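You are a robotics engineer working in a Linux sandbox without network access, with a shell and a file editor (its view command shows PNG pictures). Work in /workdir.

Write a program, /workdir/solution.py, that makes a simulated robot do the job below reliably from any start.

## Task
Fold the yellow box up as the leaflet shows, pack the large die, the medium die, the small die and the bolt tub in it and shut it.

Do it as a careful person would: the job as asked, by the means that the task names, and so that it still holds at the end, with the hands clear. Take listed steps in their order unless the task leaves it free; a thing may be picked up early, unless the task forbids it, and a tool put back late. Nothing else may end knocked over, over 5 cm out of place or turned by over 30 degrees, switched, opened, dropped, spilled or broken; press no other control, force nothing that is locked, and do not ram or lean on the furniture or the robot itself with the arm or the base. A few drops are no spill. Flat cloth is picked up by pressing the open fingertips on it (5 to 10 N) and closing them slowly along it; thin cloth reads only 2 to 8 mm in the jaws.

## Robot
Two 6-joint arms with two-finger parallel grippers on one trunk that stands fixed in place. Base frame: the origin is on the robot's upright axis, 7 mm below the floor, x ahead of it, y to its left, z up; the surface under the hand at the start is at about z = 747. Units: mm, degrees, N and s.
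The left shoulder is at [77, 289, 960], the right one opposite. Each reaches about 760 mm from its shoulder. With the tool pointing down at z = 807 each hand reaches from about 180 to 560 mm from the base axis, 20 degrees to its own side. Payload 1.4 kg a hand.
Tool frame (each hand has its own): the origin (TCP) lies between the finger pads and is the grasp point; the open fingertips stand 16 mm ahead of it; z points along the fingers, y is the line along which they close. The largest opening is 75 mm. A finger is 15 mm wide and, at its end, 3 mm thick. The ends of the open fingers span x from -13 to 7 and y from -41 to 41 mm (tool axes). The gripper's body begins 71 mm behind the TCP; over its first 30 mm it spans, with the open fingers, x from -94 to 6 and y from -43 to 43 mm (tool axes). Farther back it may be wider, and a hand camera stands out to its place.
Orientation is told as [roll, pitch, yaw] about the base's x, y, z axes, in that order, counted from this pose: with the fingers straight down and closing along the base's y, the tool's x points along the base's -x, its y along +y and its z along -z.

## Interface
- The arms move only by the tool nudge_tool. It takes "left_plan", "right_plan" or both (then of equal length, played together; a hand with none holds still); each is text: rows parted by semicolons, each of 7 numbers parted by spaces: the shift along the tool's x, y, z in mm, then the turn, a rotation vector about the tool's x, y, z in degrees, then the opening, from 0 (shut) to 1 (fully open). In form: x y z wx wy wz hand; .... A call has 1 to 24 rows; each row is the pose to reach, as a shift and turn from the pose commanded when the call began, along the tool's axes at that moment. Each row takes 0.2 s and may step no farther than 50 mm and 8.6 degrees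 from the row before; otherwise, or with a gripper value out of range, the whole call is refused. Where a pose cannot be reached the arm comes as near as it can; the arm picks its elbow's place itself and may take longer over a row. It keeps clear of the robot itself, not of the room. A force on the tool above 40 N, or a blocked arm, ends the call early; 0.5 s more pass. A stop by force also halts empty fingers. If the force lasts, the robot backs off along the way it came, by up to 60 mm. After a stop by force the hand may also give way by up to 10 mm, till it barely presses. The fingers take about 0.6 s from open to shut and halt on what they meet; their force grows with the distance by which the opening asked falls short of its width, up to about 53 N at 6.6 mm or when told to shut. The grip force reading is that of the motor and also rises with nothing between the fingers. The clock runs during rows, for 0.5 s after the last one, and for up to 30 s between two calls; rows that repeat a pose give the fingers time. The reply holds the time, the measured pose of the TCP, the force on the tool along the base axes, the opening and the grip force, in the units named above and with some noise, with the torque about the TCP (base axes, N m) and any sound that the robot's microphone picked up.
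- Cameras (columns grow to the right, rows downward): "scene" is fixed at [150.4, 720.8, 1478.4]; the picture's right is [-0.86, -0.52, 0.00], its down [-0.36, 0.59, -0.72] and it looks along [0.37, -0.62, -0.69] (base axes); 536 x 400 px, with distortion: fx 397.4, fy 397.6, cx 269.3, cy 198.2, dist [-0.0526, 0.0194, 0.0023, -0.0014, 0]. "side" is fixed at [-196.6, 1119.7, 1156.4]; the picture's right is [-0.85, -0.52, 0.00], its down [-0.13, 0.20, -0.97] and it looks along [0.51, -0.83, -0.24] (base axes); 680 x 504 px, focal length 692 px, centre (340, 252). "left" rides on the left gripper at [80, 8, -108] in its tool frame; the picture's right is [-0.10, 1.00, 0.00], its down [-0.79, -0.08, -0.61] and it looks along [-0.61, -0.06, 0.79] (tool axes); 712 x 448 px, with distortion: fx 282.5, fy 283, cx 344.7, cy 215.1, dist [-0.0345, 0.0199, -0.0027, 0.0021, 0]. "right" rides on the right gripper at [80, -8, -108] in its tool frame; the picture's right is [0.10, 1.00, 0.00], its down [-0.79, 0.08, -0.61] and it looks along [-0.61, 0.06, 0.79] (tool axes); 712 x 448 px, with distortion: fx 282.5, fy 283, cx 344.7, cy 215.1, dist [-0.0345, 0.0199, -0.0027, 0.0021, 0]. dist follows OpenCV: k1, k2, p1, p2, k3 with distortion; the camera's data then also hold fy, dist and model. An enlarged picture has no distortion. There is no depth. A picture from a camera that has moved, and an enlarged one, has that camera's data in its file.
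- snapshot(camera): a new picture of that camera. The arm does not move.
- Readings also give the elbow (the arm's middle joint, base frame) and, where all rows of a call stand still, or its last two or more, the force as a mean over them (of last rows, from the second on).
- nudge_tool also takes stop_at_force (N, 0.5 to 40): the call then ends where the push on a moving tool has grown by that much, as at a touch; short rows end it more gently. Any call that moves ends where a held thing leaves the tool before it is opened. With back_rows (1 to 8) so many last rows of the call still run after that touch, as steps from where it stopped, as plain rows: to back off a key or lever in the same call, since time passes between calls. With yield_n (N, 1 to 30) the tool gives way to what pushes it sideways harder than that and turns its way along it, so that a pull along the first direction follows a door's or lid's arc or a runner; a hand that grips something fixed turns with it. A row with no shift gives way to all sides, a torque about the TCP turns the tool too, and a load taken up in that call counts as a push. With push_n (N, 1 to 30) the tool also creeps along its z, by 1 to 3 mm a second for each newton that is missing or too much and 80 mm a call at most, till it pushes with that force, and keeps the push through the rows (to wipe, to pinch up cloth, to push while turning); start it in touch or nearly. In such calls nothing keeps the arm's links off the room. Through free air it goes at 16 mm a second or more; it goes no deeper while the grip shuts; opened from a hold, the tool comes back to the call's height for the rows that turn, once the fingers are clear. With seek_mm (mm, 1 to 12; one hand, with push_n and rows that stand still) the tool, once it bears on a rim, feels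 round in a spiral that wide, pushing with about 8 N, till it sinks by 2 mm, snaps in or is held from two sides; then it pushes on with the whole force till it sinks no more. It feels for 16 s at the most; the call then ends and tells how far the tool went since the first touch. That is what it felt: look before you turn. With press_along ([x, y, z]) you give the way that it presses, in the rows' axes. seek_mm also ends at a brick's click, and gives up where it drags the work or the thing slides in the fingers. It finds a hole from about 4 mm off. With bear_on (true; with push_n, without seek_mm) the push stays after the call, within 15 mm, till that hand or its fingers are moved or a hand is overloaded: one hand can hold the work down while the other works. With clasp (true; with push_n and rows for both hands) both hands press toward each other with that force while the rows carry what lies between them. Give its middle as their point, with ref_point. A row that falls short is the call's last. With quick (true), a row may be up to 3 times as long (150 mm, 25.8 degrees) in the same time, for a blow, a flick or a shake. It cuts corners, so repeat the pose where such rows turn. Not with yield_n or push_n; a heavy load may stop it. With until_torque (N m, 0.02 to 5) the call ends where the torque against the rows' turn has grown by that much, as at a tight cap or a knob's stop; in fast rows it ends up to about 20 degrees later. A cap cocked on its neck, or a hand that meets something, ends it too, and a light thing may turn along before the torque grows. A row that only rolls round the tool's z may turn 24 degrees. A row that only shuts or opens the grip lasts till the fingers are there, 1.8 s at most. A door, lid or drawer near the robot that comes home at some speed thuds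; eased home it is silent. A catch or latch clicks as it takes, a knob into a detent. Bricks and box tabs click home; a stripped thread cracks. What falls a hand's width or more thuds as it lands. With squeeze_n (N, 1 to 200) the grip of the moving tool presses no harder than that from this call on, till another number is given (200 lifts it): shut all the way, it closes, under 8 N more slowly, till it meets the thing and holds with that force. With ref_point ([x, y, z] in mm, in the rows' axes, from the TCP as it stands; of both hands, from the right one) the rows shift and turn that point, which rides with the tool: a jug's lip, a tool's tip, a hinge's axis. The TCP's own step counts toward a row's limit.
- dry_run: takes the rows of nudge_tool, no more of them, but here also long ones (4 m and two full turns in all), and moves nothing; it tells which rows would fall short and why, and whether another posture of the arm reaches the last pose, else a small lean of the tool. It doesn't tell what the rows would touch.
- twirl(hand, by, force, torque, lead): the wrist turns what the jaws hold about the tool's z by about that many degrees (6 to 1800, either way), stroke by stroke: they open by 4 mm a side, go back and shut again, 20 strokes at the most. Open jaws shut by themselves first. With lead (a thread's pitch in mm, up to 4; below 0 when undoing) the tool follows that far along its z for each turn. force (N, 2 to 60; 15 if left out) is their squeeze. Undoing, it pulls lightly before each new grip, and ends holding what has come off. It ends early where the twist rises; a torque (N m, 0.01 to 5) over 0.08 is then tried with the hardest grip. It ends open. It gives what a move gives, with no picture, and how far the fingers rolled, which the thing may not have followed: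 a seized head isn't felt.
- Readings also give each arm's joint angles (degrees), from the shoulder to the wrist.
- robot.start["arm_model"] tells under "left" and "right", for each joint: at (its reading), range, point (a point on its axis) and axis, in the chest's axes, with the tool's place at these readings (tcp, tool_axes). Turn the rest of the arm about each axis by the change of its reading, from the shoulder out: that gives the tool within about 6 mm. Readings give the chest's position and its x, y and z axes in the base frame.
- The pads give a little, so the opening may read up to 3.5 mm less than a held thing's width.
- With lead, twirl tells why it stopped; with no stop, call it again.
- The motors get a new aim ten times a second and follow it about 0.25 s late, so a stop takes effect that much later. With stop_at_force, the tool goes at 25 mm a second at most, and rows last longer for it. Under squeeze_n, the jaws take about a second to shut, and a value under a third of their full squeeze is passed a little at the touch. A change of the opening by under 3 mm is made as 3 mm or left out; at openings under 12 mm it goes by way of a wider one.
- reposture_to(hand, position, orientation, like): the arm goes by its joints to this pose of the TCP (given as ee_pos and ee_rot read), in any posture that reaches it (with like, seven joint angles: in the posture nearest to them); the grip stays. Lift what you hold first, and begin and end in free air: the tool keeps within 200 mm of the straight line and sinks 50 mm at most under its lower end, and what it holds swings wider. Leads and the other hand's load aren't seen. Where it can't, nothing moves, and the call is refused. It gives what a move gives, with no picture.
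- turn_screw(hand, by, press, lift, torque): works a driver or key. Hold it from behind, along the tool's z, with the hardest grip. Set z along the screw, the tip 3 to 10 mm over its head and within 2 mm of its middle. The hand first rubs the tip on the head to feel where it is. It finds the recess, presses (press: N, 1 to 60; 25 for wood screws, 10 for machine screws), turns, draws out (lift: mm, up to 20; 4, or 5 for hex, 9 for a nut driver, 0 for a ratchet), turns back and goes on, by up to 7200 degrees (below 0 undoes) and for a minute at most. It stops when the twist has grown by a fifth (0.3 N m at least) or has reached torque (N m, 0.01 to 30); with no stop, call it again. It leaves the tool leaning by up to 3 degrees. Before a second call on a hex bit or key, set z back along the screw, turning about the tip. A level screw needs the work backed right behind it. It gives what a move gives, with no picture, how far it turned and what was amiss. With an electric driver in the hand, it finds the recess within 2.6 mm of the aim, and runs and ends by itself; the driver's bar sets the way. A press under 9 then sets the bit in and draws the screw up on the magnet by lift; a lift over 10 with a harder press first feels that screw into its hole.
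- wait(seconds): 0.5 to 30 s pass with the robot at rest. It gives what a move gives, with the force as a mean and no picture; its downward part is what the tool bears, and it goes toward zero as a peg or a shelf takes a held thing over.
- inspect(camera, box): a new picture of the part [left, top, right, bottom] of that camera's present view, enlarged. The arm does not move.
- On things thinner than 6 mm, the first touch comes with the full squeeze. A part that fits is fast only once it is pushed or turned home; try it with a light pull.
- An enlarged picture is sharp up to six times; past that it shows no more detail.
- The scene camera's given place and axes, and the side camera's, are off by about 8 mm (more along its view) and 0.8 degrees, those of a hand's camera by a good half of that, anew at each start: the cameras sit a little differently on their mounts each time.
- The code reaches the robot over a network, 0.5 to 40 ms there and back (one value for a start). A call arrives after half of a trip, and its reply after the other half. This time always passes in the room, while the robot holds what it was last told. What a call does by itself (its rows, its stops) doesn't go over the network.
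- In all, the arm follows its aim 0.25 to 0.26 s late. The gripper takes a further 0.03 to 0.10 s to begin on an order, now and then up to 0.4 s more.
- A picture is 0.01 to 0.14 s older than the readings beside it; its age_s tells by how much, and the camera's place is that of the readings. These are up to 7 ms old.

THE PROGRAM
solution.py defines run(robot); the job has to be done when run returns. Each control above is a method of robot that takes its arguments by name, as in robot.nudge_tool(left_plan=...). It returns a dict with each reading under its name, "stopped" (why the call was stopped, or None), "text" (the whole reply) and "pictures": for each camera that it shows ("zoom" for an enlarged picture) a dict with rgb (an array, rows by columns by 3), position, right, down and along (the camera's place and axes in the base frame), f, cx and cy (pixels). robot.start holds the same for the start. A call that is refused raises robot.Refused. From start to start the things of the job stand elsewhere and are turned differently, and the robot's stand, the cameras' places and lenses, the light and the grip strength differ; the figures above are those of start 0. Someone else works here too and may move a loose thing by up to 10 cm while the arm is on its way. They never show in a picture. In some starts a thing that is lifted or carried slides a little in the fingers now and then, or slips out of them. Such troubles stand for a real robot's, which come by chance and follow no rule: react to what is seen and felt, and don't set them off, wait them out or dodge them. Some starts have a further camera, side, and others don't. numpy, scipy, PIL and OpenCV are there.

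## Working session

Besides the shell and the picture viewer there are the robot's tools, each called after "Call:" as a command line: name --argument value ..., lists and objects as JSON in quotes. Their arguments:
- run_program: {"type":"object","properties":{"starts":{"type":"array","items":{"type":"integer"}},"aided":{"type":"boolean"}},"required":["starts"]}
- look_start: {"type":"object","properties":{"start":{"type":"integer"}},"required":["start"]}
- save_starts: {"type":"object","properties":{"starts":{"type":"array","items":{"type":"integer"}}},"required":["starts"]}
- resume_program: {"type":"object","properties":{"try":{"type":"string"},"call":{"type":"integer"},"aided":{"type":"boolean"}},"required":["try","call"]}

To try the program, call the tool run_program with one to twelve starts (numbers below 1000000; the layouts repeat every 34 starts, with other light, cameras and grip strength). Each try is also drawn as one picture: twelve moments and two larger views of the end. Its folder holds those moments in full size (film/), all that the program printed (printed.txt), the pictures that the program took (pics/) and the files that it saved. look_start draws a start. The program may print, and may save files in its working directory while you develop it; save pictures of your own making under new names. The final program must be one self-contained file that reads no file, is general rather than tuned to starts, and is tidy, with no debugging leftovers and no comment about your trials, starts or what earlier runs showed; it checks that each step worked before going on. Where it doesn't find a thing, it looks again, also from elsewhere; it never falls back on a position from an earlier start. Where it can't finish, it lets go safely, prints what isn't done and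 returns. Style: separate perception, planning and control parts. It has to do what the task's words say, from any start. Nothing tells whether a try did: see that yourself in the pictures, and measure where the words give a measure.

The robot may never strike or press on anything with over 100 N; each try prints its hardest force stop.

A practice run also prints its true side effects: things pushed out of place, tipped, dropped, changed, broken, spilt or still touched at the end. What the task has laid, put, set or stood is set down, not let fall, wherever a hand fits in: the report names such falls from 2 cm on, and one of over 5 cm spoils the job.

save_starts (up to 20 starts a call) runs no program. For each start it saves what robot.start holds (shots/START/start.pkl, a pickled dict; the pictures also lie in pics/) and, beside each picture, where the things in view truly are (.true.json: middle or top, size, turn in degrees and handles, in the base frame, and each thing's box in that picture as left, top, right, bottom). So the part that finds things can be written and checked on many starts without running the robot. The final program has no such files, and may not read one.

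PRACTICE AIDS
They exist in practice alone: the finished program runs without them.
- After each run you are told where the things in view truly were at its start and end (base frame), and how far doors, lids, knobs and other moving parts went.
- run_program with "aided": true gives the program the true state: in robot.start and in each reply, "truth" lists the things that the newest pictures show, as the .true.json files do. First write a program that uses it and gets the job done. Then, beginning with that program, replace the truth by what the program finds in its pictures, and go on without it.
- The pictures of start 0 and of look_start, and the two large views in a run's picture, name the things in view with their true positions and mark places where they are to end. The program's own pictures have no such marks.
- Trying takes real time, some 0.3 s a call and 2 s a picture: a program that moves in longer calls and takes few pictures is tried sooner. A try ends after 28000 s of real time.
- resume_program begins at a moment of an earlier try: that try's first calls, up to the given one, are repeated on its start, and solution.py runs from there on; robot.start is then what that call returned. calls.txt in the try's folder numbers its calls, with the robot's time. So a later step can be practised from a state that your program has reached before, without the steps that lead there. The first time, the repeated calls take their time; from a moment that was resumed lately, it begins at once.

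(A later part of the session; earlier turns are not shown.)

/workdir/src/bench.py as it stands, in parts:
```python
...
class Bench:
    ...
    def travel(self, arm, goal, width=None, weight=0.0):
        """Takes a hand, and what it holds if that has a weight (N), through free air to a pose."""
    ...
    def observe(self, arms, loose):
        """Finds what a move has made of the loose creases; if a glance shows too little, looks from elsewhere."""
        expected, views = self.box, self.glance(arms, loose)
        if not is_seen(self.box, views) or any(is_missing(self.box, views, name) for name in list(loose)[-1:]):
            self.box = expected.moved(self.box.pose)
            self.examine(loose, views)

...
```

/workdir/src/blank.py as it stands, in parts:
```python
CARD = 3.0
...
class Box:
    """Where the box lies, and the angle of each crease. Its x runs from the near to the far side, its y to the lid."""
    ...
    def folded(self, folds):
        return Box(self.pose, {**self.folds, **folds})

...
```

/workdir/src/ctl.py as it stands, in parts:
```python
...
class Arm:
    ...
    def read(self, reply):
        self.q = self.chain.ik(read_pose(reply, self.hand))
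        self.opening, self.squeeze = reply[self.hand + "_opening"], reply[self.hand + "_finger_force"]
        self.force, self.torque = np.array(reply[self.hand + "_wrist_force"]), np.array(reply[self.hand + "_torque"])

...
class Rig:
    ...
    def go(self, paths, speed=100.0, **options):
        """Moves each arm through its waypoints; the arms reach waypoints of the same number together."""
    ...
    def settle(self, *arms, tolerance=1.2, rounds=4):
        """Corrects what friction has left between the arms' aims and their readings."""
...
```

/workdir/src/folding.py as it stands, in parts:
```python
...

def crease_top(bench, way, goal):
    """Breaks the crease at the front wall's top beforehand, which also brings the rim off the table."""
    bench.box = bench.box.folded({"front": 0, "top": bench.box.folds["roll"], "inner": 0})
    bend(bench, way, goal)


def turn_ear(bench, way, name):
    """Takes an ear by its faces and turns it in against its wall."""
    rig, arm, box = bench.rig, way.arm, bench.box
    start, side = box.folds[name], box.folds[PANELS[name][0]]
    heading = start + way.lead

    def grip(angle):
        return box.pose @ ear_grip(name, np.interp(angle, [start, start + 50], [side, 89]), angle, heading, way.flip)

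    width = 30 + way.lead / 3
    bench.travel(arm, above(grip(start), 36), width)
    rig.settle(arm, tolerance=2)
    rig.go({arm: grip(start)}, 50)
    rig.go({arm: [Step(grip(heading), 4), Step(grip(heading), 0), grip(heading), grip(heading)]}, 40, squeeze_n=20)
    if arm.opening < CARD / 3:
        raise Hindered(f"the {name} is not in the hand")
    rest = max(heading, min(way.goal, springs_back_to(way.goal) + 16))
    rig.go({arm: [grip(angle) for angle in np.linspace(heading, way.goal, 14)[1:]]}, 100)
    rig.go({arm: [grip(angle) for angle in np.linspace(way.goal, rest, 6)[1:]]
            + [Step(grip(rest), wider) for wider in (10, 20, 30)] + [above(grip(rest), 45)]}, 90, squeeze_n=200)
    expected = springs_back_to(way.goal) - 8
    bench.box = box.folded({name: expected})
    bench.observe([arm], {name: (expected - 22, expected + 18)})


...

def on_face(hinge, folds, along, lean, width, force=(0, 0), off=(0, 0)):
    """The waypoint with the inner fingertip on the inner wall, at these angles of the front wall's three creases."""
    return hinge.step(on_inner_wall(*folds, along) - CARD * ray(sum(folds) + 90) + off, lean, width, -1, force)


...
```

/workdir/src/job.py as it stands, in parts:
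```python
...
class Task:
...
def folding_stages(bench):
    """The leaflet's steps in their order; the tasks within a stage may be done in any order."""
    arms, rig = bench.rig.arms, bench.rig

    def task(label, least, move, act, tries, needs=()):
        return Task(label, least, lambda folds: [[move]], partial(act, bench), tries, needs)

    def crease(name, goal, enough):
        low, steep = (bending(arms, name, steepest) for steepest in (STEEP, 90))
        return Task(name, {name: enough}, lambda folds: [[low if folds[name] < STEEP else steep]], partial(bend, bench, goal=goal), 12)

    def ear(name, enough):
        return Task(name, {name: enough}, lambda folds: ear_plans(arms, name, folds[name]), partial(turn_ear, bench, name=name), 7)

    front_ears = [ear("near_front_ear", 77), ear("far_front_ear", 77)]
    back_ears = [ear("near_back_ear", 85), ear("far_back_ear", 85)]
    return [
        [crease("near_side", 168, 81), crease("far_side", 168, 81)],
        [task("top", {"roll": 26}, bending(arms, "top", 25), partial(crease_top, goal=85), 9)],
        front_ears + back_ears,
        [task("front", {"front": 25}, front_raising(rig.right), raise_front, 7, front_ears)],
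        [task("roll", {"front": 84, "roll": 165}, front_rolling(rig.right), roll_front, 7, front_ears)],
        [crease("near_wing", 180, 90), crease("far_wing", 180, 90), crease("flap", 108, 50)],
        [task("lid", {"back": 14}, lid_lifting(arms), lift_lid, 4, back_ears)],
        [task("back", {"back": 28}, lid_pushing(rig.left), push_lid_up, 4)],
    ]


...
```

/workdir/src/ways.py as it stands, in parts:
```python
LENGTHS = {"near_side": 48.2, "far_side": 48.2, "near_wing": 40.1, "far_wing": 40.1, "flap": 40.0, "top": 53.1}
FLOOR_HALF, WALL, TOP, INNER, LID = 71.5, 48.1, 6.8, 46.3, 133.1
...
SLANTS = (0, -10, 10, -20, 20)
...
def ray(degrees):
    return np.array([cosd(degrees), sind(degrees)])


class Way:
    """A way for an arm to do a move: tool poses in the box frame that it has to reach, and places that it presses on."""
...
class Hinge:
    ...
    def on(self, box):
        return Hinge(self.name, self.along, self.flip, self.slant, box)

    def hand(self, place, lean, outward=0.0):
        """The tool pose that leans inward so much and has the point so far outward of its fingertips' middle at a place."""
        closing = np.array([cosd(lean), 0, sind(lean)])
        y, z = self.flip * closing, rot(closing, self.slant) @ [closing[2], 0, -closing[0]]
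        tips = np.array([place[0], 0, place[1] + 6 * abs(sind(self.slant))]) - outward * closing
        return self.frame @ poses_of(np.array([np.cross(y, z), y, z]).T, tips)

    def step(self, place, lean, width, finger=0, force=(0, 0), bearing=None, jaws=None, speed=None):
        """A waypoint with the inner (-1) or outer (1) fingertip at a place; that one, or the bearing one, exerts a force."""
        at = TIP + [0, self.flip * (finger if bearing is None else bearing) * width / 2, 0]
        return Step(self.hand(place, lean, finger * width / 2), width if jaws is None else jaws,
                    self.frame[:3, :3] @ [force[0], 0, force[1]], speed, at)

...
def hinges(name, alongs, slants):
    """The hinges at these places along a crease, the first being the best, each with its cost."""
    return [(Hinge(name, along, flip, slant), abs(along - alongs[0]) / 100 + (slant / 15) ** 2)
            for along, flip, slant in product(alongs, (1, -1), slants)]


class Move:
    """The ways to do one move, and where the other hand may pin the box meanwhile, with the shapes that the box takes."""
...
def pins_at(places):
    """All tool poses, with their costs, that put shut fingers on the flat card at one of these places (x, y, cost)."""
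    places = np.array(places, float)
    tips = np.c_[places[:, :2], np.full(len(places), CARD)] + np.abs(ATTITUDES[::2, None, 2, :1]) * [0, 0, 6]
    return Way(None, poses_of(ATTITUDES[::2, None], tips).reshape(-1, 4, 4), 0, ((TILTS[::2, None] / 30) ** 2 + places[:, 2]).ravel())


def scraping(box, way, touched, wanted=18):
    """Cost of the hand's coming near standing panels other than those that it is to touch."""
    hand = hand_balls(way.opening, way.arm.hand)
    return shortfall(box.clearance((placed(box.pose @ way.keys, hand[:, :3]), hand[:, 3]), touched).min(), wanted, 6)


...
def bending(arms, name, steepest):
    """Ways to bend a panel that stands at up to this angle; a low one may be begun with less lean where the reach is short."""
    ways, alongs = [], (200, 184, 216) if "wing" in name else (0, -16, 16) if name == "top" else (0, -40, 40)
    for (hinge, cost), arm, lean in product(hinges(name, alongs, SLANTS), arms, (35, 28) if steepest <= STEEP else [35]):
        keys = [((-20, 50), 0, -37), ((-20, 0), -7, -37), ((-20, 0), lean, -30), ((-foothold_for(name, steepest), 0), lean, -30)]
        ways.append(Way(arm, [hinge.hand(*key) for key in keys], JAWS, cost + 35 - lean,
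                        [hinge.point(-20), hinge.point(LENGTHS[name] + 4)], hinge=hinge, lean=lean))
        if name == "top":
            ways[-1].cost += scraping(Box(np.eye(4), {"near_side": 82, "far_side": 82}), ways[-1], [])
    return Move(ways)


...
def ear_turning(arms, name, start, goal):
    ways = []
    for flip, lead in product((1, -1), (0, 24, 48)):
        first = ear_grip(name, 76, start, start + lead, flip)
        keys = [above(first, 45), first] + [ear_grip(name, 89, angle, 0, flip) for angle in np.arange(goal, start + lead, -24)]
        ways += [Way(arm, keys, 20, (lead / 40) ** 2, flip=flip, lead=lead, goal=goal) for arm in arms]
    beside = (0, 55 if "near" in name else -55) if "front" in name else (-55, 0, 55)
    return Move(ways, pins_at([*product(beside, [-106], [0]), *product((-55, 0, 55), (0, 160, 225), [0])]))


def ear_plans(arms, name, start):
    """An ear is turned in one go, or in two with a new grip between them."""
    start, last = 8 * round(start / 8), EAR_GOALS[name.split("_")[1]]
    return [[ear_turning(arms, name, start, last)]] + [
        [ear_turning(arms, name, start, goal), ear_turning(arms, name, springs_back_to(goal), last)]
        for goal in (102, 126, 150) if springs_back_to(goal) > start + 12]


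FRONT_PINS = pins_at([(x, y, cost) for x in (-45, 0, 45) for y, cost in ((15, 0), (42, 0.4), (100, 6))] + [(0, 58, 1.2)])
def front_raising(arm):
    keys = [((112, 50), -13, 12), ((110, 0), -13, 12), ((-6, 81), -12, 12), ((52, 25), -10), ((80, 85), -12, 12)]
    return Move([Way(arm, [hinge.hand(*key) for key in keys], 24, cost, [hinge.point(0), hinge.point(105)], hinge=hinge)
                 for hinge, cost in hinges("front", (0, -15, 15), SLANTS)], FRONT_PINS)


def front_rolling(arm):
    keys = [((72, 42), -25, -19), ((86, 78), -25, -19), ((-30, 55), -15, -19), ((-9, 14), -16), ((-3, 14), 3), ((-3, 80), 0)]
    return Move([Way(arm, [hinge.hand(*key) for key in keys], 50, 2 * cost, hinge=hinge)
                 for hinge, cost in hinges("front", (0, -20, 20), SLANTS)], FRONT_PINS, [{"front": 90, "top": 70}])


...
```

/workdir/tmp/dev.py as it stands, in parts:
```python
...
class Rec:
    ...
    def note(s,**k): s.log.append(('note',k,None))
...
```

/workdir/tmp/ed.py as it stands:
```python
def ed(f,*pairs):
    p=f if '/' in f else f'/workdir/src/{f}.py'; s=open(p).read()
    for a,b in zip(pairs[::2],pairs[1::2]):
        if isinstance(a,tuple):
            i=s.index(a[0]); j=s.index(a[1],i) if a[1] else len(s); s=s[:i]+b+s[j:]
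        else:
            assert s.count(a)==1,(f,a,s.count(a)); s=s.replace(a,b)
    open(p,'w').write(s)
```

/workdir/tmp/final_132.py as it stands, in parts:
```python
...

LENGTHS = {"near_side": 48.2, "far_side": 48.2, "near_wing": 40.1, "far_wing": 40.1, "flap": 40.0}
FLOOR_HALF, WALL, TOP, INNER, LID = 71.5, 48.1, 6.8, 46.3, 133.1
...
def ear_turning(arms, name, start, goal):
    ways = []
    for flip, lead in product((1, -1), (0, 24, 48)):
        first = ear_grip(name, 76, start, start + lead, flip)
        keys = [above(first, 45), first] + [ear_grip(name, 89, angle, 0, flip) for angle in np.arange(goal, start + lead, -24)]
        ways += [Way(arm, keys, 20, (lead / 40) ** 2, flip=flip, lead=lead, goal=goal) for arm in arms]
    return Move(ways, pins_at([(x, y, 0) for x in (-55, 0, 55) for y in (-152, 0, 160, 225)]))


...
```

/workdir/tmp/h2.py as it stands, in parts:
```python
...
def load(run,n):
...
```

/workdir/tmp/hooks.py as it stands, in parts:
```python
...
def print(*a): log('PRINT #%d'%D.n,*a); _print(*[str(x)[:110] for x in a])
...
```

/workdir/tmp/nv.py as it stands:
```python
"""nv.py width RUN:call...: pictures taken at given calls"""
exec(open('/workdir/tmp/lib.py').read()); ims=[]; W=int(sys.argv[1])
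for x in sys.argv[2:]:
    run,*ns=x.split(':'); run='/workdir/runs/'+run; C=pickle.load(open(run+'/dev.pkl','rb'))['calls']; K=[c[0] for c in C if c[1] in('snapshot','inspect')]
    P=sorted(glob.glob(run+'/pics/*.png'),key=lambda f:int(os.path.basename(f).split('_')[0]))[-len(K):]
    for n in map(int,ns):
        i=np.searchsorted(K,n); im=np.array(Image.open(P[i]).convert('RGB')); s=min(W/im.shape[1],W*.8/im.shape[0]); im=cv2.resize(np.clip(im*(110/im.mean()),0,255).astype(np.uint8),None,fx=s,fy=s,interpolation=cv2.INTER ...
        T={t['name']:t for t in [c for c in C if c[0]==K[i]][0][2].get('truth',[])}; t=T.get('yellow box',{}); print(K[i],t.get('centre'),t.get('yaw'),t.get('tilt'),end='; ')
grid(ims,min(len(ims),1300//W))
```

```bash
cd /workdir && grep -E "^#.*(_ear|top) " runs/136_start81/dev.txt | cut -c1-90; cat tmp/ca.py; python tmp/ca.py 136_start81 341 356 left; python tmp/ca.py 136_start81 349 356 right; python tmp/nv.py 430 136_start81:346:347:362
```

```text
#198 t=386/348 top l (0, -1, 10) 
#214 t=428/391 top l (0, -1, 10) 
#224 t=448/413 top l (-16, -1, 10) 
#233 t=466/433 top l (-16, -1, 0) 
#241 t=484/453 top l (0, -1, 20) 
#250 t=503/476 far_back_ear l (1, 0, 174.0) pin [ -55. -106.] tilt 20
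#270 t=552/534 far_back_ear l (1, 0, 174.0) pin [ -55. -106.] tilt 20
#287 t=592/581 near_back_ear l (-1, 24, 174.0) pin [   0. -106.] tilt 30
#341 t=748/1007 far_front_ear r (1, 0, 164.0) pin [ 55. 225.] tilt 0
#378 t=839/1092 far_front_ear r (1, 0, 126) pin [-55. 225.] tilt 0
#420 t=971/1244 near_front_ear r (1, 0, 102) pin [  0. 160.] tilt 0
#463 t=1111/1390 near_front_ear r (-1, 48, 164.0) pin [ 55. 225.] tilt 0
#490 t=1180/1454 near_front_ear r (-1, 48, 164.0) pin [ 55. 225.] tilt 0
#518 t=1249/1523 near_front_ear r (-1, 48, 164.0) pin [  0. 225.] tilt 0
#549 t=1316/1589 near_front_ear r (-1, 48, 164.0) pin [-55. 225.] tilt 0
#574 t=1379/1648 near_front_ear r (-1, 48, 164.0) pin [  0. 225.] tilt 0
#612 t=1472/1735 far_front_ear r (1, 0, 150) pin [ 55. 160.] tilt 0
#669 t=1630/1888 near_front_ear r (1, 0, 102) pin [-55. 225.] tilt 0
"""ca.py FULLRUN from to hand: readings"""
import sys,pickle,numpy as np
d=pickle.load(open(f'runs/{sys.argv[1]}/dev.pkl','rb')); h=sys.argv[4]; I=lambda v:[int(round(x)) for x in v]
for n,k,r in d['calls']:
    if int(sys.argv[2])<=n<=int(sys.argv[3]) and h+'_ee_pos' in r and k[0] in 'nrw': print(n,k[:3],I(r[h+'_ee_pos']),I(np.array(r[h+'_joint angles'])[[0,1,3,4,5,6]]),I(r[h+'_wrist_force']),r[h+'_opening'],*[(x+str(r[x]))[:130] for x in r if 'reach' in x],(r['stopped'] or '')[:60])
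342 nud [396, 174, 817] [18, 34, 97, 48, 94, 40] [-5, 1, 1] 12.1 
343 nud [437, 249, 806] [2, 37, 96, 47, 92, 63] [0, -1, 2] 0.0 
344 nud [435, 249, 756] [2, 43, 99, 38, 92, 63] [1, -2, 2] 0.0 
345 nud [434, 248, 756] [2, 43, 99, 38, 91, 63] [-4, -1, 1] 0.0 
346 nud [432, 249, 757] [2, 43, 99, 39, 91, 63] [-6, 0, 1] 0.0 
347 nud [436, 248, 759] [2, 43, 98, 39, 91, 63] [-6, -1, 1] 0.0 
348 nud [433, 249, 743] [2, 45, 99, 37, 91, 62] [0, 1, 28] 0.0 
350 nud [433, 249, 743] [2, 45, 99, 37, 90, 62] [0, 1, 27] 0.0 
351 nud [433, 249, 743] [2, 45, 99, 37, 90, 62] [0, 2, 29] 0.0 
352 nud [433, 249, 743] [2, 45, 99, 37, 90, 62] [2, 0, 30] 0.0 
353 nud [433, 249, 743] [2, 45, 99, 37, 90, 62] [1, 1, 29] 0.0 
354 nud [431, 254, 743] [2, 45, 99, 37, 91, 61] [1, 4, 31] 0.0 
355 nud [444, 254, 748] [1, 44, 99, 35, 91, 61] [2, 0, 6] 0.0 stopped in row 9 (right hand): the arm was blocked (hand on 
356 nud [444, 254, 748] [1, 44, 99, 35, 91, 61] [1, -1, 4] 0.0 
350 nud [476, -89, 812] [32, 57, 59, 66, 89, -66] [-8, -5, 0] 29.6 
351 nud [480, -89, 812] [31, 57, 58, 66, 90, -66] [-1, -2, 1] 29.6 
352 nud [480, -90, 775] [31, 60, 62, 59, 90, -66] [2, 1, 1] 29.6 
353 nud [477, -91, 773] [31, 60, 62, 59, 89, -66] [-2, 0, 5] 2.5 
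354 nud [389, -75, 787] [33, 60, 62, 70, 91, 18] [-5, -7, 5] 30.0 
355 nud [355, -61, 803] [33, 60, 62, 77, 85, 33] [0, -1, 5] 34.2 stopped in row 9 (right hand): the arm was blocked (hand on 
356 nud [354, -58, 803] [33, 60, 62, 77, 85, 36] [-5, -4, 1] 50.2 
349 [382.0, 20.0, 733.0] 0.0 0; 349 [382.0, 20.0, 733.0] 0.0 0; 364 [299.0, 73.0, 733.0] -25.0 0; 
```

View /workdir/tmp/m.png

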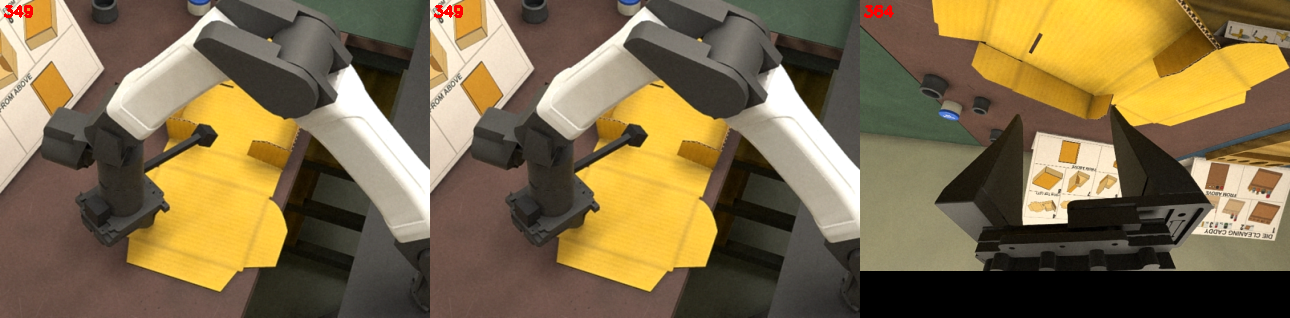

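```bash
cd /workdir; cat > tmp/e.py <<'E'
exec(open('tmp/ed.py').read())
ed('ways','"flap": 40.0, "top": 53.1}','"flap": 40.0}',
'else (0, -16, 16) if name == "top" else','else',
'''        if name == "top":
            ways[-1].cost += scraping(Box(np.eye(4), {"near_side": 82, "far_side": 82}), ways[-1], [])
''','',
('    beside = (0, 55','\n\ndef ear_plans'),'''    return Move(ways, pins_at([(x, y, 0) for x in (-55, 0, 55) for y in (-152, 0, 160, 225)]))
''',
'def front_rolling(','''def top_creasing(arm):
    keys = [((27, 92), -10, -33), ((27, 24), -10, -33), ((34, 10), 3, -6)]
    return Move([Way(arm, [hinge.hand(*key) for key in keys], 66, cost, hinge=hinge)
                 for hinge, cost in hinges("front", (0, -15, 15), SLANTS)], FRONT_PINS, [{"front": 60}])


def front_rolling(''')
ed('folding',('def crease_top(','def turn_ear('),'',
'def on_face(','''def crease_top(bench, way):
    """Breaks the crease at the top of the raised front wall: one fingertip holds the wall down, the other draws the rim up."""
    rig, arm, hinge, start = bench.rig, way.arm, way.hinge.on(bench.box), bench.box.folds["front"]

    def holding(front, lean, width, press=0.0, over=0.0):
        return hinge.step(35 * ray(front) + [0, CARD + over], lean, width, -1, (0, -press))

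    bench.travel(arm, holding(start, -10, 66, over=66).T, 66)
    rig.settle(arm, tolerance=2.5, rounds=2)
    rig.go({arm: holding(start, -10, 66, over=6)}, 70)
    creasing = np.linspace((start, -10, 40, 3), (22, 3, 13, 14), 9)
    rig.go({arm: [holding(*stage) for stage in [creasing[0], *creasing, creasing[-1]]]}, 30, squeeze_n=15)
    bench.note("creased", arm)
    rig.go({arm: [holding(*stage) for stage in np.linspace(creasing[-1], (55, -10, 16, 0), 5)]
            + [holding(45, -10, width) for width in (26, 38, 50)] + [holding(45, -10, 50, over=70)]}, 60, squeeze_n=200)
    bench.box = bench.box.folded({"front": 35, "top": 28, "inner": 2})
    bench.observe([arm], {"front": (5, 70), "top": (0, 70)})
    way.cost += 2


def on_face(''')
ed('job','''        [task("top", {"roll": 26}, bending(arms, "top", 25), partial(crease_top, goal=85), 9)],
''','',
'''    return [
        [crease("near_side"''','''    front = task("front", {"front": 25}, front_raising(rig.right), raise_front, 12, front_ears)
    top = task("top", {"roll": 18}, top_creasing(rig.right), crease_top, 4)
    return [
        [crease("near_side"''',
('        [task("front", {"front": 25}','        [crease("near_wing"'),'''        [front],
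        [top],
        [task("roll", {"front": 84, "roll": 165}, front_rolling(rig.right), roll_front, 8, front_ears + [front])],
''')
E
python tmp/e.py; for r in 82 84; do grep -E "^#.* (roll|carry|front) " runs/135_start$r/dev.txt | cut -c1-40 | head -9 | tr '\n' ';'; python -c "
import pickle
print(list(pickle.load(open('/workdir/runs/135_start$r/dev.pkl','rb'))['states'])[-13:])"; done
```

```text
#149 t=310 carry l to (430,200,0);#264 t=572 carry l to (415,260,-20);#371 t=826 carry l to (445,240,-10);#419 t=955 carry l to (430,200,-10);#428 t=976/952 front r (-15, -1, 20) pin;#447 t=1015/982 front r (-15, -1, 20) pi;#473 t=1076 carry l to (415,160,-20);#484 t=1100/1052 roll r (0, 1, 10) pin [;#504 t=1136/1085 roll r (0, 1, 10) pin [;[405, 413, 428, 447, 465, 484, 504, 523, 542, 563, 581, 599, 619]
#280 t=616 carry l to (415,180,-10);#313 t=708 carry l to (430,200,0);#371 t=872/866 front r (-15, -1, 20) pin;#387 t=918/899 front r (-15, -1, 20) pin;#403 t=955/928 front r (-15, -1, 20) pin;#428 t=1015 carry l to (415,80,-10);#440 t=1047/1003 roll r (-20, -1, 0) pin;#456 t=1081/1032 roll r (-20, -1, 0) pin;#471 t=1112/1059 roll r (-20, -1, 0) pin;[364, 371, 387, 403, 419, 440, 456, 471, 486, 500, 517, 535, 550]
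```

```bash
cd /workdir && cat src/ORDER && wc -l src/* && cat tmp/hooks.py && cat tmp/mk.py
```

```text
kin cam blank shape percept track table items calib plan ways ctl bench folding packing job
     1 src/ORDER
   214 src/bench.py
   127 src/blank.py
    57 src/calib.py
    66 src/cam.py
   212 src/ctl.py
   292 src/folding.py
    98 src/items.py
   182 src/job.py
   177 src/kin.py
   124 src/packing.py
    53 src/percept.py
   118 src/plan.py
    86 src/shape.py
    76 src/table.py
   187 src/track.py
   399 src/ways.py
  2469 total
# ---------------- dev hooks
from copy import deepcopy
import pickle,time,base64,zlib,traceback
np.set_printoptions(precision=1,suppress=True,linewidth=200)
TN={'left side':'near_side','right side':'far_side','left front ear':'near_front_ear','left back ear':'near_back_ear','right front ear':'far_front_ear','right back ear':'far_back_ear','front wall':'front','wall top':'top','inner wall':'inner','back wall':'back','lid':'lid','left lid wing':'near_wing','right lid wing':'far_wing','lid flap':'flap'}
SHORT={'near_side':'ns','far_side':'fs','near_front_ear':'nfe','near_back_ear':'nbe','far_front_ear':'ffe','far_back_ear':'fbe','near_wing':'nw','far_wing':'fw'}
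class D: n=0; t=0; truth={}; fresh=set(); M=np.eye(4); out=[]; obs=[]; states={}; calls=[]; t0=time.time(); pics=0
def log(*a): D.out.append(' '.join(str(x) for x in a)); open('dev.txt','w').write('\n'.join(D.out)+'\n')
_print=print
def print(*a): log('PRINT #%d'%D.n,*a); _print(*[str(x)[:110] for x in a])
class Rec:
    def __init__(s,robot): s.r=robot; s.start=robot.start; s.Refused=robot.Refused; s.take(robot.start)
    def take(s,r):
        for t in r.get('truth',[]): n=t['name'].replace('yellow box ',''); n=TN.get(n,n); D.truth[n]=t; D.fresh.add(n)
        D.t=r.get('t',D.t)
    def __getattr__(s,n):
        f=getattr(s.r,n)
        def g(**k):
            D.n+=1; r=f(**k)
            if r.get('pictures'):
                s.take(r)
                for p in r['pictures'].values(): p['number']=D.pics; D.pics+=1
            D.t=r.get('t',D.t); D.calls.append((D.n,n,{k:v for k,v in r.items() if k not in('pictures','text')}))
            if r.get('heard') or r.get('stopped'): log('   [%d]'%D.n,r.get('heard') or '',(r.get('stopped') or '')[:70])
            return r
        return g
_vi=View.__init__
def _vinit(s,p): _vi(s,p); s.number=p.get('number')
View.__init__=_vinit
def vdata(v): return dict(number=v.number,pose=v.pose.copy(),spread=v.spread,hidden=zlib.compress(v.hidden.tobytes()))
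def true_box():
    b=D.truth['yellow box']; c=b['centre']
    B=D.M@level_pose(c[0],c[1],0,b['yaw']); B[2,3]=D.level
    return Box(B,{n:t['now'] for n,t in D.truth.items() if 'now' in t and n in PANELS})
def wrap(owner,name):
    def deco(f):
        old=getattr(owner,name) if owner else globals()[name]
        new=lambda *a,**k:f(old,*a,**k)
        setattr(owner,name,new) if owner else globals().__setitem__(name,new)
    return deco
def fs(F,names): return ' '.join('%s=%.0f'%(SHORT.get(n,n),F[n]) for n in names)
@wrap(None,'track_box')
def _(old,box,views,loose):
    rec=dict(n=D.n,pose=box.pose,folds=box.folds,loose=loose,views=[vdata(v) for v in views]); D.obs.append(rec)
    b=old(box,views,loose); s='  see#%d (%.0f,%.0f,%.0f) %s agree %.2f/%d'%(D.n,*b.pose[:2,3],yaw_of(b.pose),fs(b.folds,['roll' if n=='top' else n for n in loose]),*agreement(b,views))
    if gap(b.pose,box.pose)[0]>4 or gap(b.pose,box.pose)[1]>2: s+=' moved %.0f/%.0f'%gap(b.pose,box.pose)
    if D.truth:
        t=true_box(); rec.update(true_pose=t.pose,true_folds=t.folds,fresh=set(D.fresh))
        bad=[n for n in NAMES[1:] if n in D.fresh and abs(t.folds[m:='roll' if n in('top','inner') else n]-b.folds[m])>4]
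        if bad: s+=' TRUE '+fs(t.folds,bad)+' SEEN '+fs(b.folds,bad)
        if CHEAT: b=b.folded({n:t.folds[n] for n in bad})
        if 'yellow box' in D.fresh and (gap(t.pose,b.pose)[0]>3.5 or gap(t.pose,b.pose)[1]>1.5):
            s+=' POSE OFF %.1f/%.1f'%gap(t.pose,b.pose)
            if CHEAT: b=b.moved(t.pose)
        if D.truth['yellow box'].get('tilt'): s+=' tilt %s'%D.truth['yellow box']['tilt']
    log(s); return b
@wrap(None,'review_folds')
def _(old,box,views,settled):
    D.obs[-1]['review']=True; b=old(box,views,settled); c=[n for n in NAMES if abs(b.folds[n]-box.folds[n])>4]
    log('  examined#%d'%D.n,fs(b.folds,[n for n in NAMES if abs(b.folds[n])>3]),*(['WAS',fs(box.folds,c)] if c else [])); return box if CHEAT else b
@wrap(Bench,'examine')
def _(old,self,*a,**k): D.fresh.clear(); return old(self,*a,**k)
@wrap(Rig,'settle')
def _(old,self,*arms,**k):
    a=arms[0]; E=[]; dist=lambda:E.append(round(float(gap(a.pose@pose(p=TIP),a.aim@pose(p=TIP))[0]),1)); dist(); send=self.send
    self.send=lambda *x,**y:(send(*x,**y),dist())
    try: old(self,*arms,**k)
    finally:
        del self.send
        if max(E[1:]+[0])>5.5: log('   settle#%d'%D.n,a.hand[0],E)
@wrap(Bench,'glance')
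def _(old,self,*a,**k): D.fresh.clear(); return old(self,*a,**k)
def _note(self,tag,arm):
    s='   %s#%d tip %s dev %s op %.1f'%(tag,D.n,tip_of(inv(self.box.pose)@arm.pose),tip_of(inv(self.box.pose)@arm.pose)-tip_of(inv(self.box.pose)@arm.aim),arm.opening)
    if D.truth and NOTES:
        D.fresh.clear(); self.eyes.from_room(list(self.eyes.corrections)[-1],self.box.points()); F=true_box().folds
        s+=' '+fs(F,[n for n in NAMES if n in D.fresh and abs(F[n]-self.box.folds[n])>2 and not('ear' in n and abs(F[n]-90)<2)])
    log(s)
Bench.note=_note
@wrap(None,'calibrate_arms')
def _(old,*a): r=old(*a); D.res=r[1]; return r
@wrap(None,'calibrate_mount')
def _(old,arm,v): r=old(arm,v); log('mount',arm.hand,r,arm.mount[:3,3]-arm.stated_mount[:3,3]); return r
def checkpoint(b):
    room=(D.room,[dict(place=i.place) for i in b.room.items])
    D.states[D.n]=zlib.compress(pickle.dumps(dict(arms=[dict(a.__dict__,chain=None) for a in b.rig.arms],room=room,box=(b.box.pose,b.box.folds),rests=b.rests,corr=b.eyes.corrections,M=D.M,truth=D.truth,start=D.start,n=D.n,left=D.left)))
@wrap(Room,'__init__')
def _(old,r,*a): D.room=a; old(r,*a)
@wrap(None,'map_room')
def _(old,views,box):
    D.obs.append(dict(survey=[vdata(v) for v in views],pose=box.pose,truth=deepcopy(D.truth))); D.level=box.pose[2,3]
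    if D.truth: D.M=np.eye(4); D.M=box.pose@inv(true_box().pose)
    return old(views,box)
def ierr(i,p): return '%.0f'%np.linalg.norm(apply(D.M,D.truth[i.name]['centre'])[:2]-p[:2])+('T%s'%D.truth[i.name]['tilt'] if D.truth[i.name].get('tilt',0)>5 else '') if i.name in D.truth else '(%.0f,%.0f)'%tuple(p[:2])
@wrap(None,'find_items')
def _(old,items,places,views,box):
    D.finding=True; r=old(items,places,views,box); D.finding=False
    D.obs.append(dict(n=D.n,items=[i.name for i in items],views=[vdata(v) for v in views],pose=box.pose,folds=box.folds,truth=deepcopy(D.truth)))
    log('   find#%d'%D.n,len(views),[i.name[0]+ierr(i,p) for i,p in r.items()]); return r
@wrap(None,'pinpoint')
def _(old,i,near,views,box):
    r=old(i,near,views,box)
    if not getattr(D,'finding',0):
        D.obs.append(dict(n=D.n,items=[i.name],near=near,views=[vdata(v) for v in views],pose=box.pose,folds=box.folds,truth=deepcopy(D.truth)))
        log('   spot#%d %s shift %s like %.2f err'%(D.n,i.name,(r[0]-near)[:2],r[1]),ierr(i,r[0]))
    return r
@wrap(None,'sight')
def _(old,i,view,box):
    D.finding=True; r=old(i,view,box); D.finding=False
    D.obs.append(dict(n=D.n,items=[i.name],near=i.place,views=[vdata(view)],pose=box.pose,folds=box.folds,truth=deepcopy(D.truth)))
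    log('   spot#%d %s shift %s like %.2f err'%(D.n,i.name,r[0]-i.place,r[1]),ierr(i,r[0])); return r
@wrap(None,'transfer')
def _(old,b,i,w): log('   move#%d %s %s (%.0f,%.0f)>(%.0f,%.0f) tilt %d cost %.0f'%(D.n,i.name[0],w.arm.hand[0].upper(),*i.place[:2],*w.place[:2],w.tilt,w.cost)); return old(b,i,w)
@wrap(Bench,'survey')
def _(old,b):
    if STATE:
        for a,d in zip(b.rig.arms,STATE['arms']): d.pop('chain'); a.__dict__.update(d)
        r=STATE['room']
        if isinstance(r,dict): r=((r['level'],r['inset']>0,r['fixtures']),[dict(place=np.r_[d['place'],r['level']]) for d in r['items']])
        b.room=Room(*r[0]); b.room.items=[Item(n) for n in ITEM_PROFILES]
        for i,d in zip(b.room.items,r[1]): i.place=d['place']
        b.box=Box(*STATE['box']); b.rests=STATE['rests']; b.eyes.corrections=STATE['corr']; D.M=STATE['M']; D.level=b.room.level
        b.glance(); return
    old(b)
    log('survey #%d t=%.0f wall %.0f'%(D.n,D.t,time.time()-D.t0),len(D.res),'rms',np.sqrt(((D.res*[1.5,1.5,1.5,.35,.35,.35])**2).mean(0)),list(b.eyes.corrections),b.box.pose[:3,3],'%.0f'%yaw_of(b.box.pose))
@wrap(None,'fold_next')
def _(old,b,stage,later):
    if STATE and STATE.get('left',99)<len(later): return True
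    D.left=len(later); checkpoint(b)
    if any(t.label==STOP for t in stage): raise SystemError('dev stop')
    return old(b,stage,later)
for _n in('pack_next','shut_next'):
    @wrap(None,_n)
    def _(old,b,_n=_n):
        if STATE and STATE.get('left',99)==-2 and _n[0]=='p': return True
        D.left=-1-(_n[0]=='s'); checkpoint(b); log('#%d t=%.0f %s -'%(D.n,D.t,_n[:4]))
        if STOP==_n[:4]: raise SystemError('dev stop')
        return old(b)
@wrap(None,'perform')
def _(old,b,task,way,pin):
    h=getattr(way,'hinge',None)
    log('#%d t=%.0f/%.0f %s %s'%(D.n,D.t,time.time()-D.t0,task.label,way.arm.hand[0]),(h.along,h.flip,h.slant) if h else (way.flip,way.lead,way.goal),'' if pin is None else 'pin %s tilt %.0f'%(tip_of(pin.keys[0])[:2],np.degrees(np.arccos(min(1,-pin.keys[0][2,2])))))
    return old(b,task,way,pin)
@wrap(None,'relocate')
def _(old,b,way,T): log('#%d t=%.0f %s %s to (%.0f,%.0f,%.0f)'%(D.n,D.t,'carry',way.arm.hand[0],*T[:2,3],yaw_of(T))); return old(b,way,T)
@wrap(None,'run')
def _(old,robot):
    global STATE
    R=Rec(robot); STATE=BLOB and pickle.loads(zlib.decompress(base64.b64decode(BLOB[min(BLOB,key=lambda k:abs(k[0]-robot.start['t']) if 't' in robot.start else min(abs(x-sum(p['position'])) for x in k[1] for p in robot.start['pictures'].values()))] if len(BLOB)>1 else [*BLOB.values()][0])))
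    if STATE:
        R.start=deepcopy(STATE['start']); D.n=STATE['n']; D.truth=STATE['truth'] if CHEAT else {}
        for p in R.start['pictures'].values(): p['rgb']=np.zeros(p['rgb'],np.uint8)
    if not STATE and int(abs(sum(R.start['pictures']['scene']['position']))*10)%2: R.start=dict(R.start,pictures={c:p for c,p in R.start['pictures'].items() if c!='side'})
    D.start=dict(R.start,pictures={c:dict(p,rgb=p['rgb'].shape) for c,p in R.start['pictures'].items()})
    try: old(R)
    except SystemError: pass
    except Exception: log(traceback.format_exc()[-900:]); _print('CRASH',traceback.format_exc()[-300:])
    finally:
        log('END #%d t=%.0f wall %.0f'%(D.n,D.t,time.time()-D.t0)); pickle.dump(dict(obs=D.obs,states=D.states,calls=D.calls,M=D.M),open('dev.pkl','wb'))
"""mk.py [final] [run=NNN call=N] [STOP=label CHEAT=0 NOTES=0] [extra=file]: builds solution.py from src (+ dev hooks)."""
import sys,pickle,base64,glob,os
os.chdir('/workdir'); o=dict(a.split('=') for a in sys.argv[1:] if '=' in a)
s='\n\n'.join(open(f'src/{p}.py').read() for p in open('src/ORDER').read().split())
if 'final' not in sys.argv:
    blob=None
    if 'at' in o:
        blob={}
        for x in o['at'].split(','):
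            r,n=x.split(':'); d=pickle.load(open(f'runs/{r}/dev.pkl','rb'))
            import zlib; P=pickle.loads(zlib.decompress(d['states'][int(n)]))['start']['pictures']
            blob[([c[2]['t'] for c in d['calls'] if c[0]<=int(n) and 't' in c[2]]+[0])[-1 if int(n)<d['calls'][0][0] else -2],tuple(float(sum(p['position'])) for p in P.values())]=base64.b64encode(d['states'][int(n)])
    s+='\n\nBLOB=%r\nSTOP=%r\nCHEAT=%s\nNOTES=%s\n'%(blob,o.get('STOP'),o.get('CHEAT',1),o.get('NOTES',1))+open('tmp/hooks.py').read()
    if 'extra' in o: s+=open('tmp/'+o['extra']).read()
compile(s,'s','exec'); open('solution.py','w').write(s); print(len(s.splitlines()),'lines')
```

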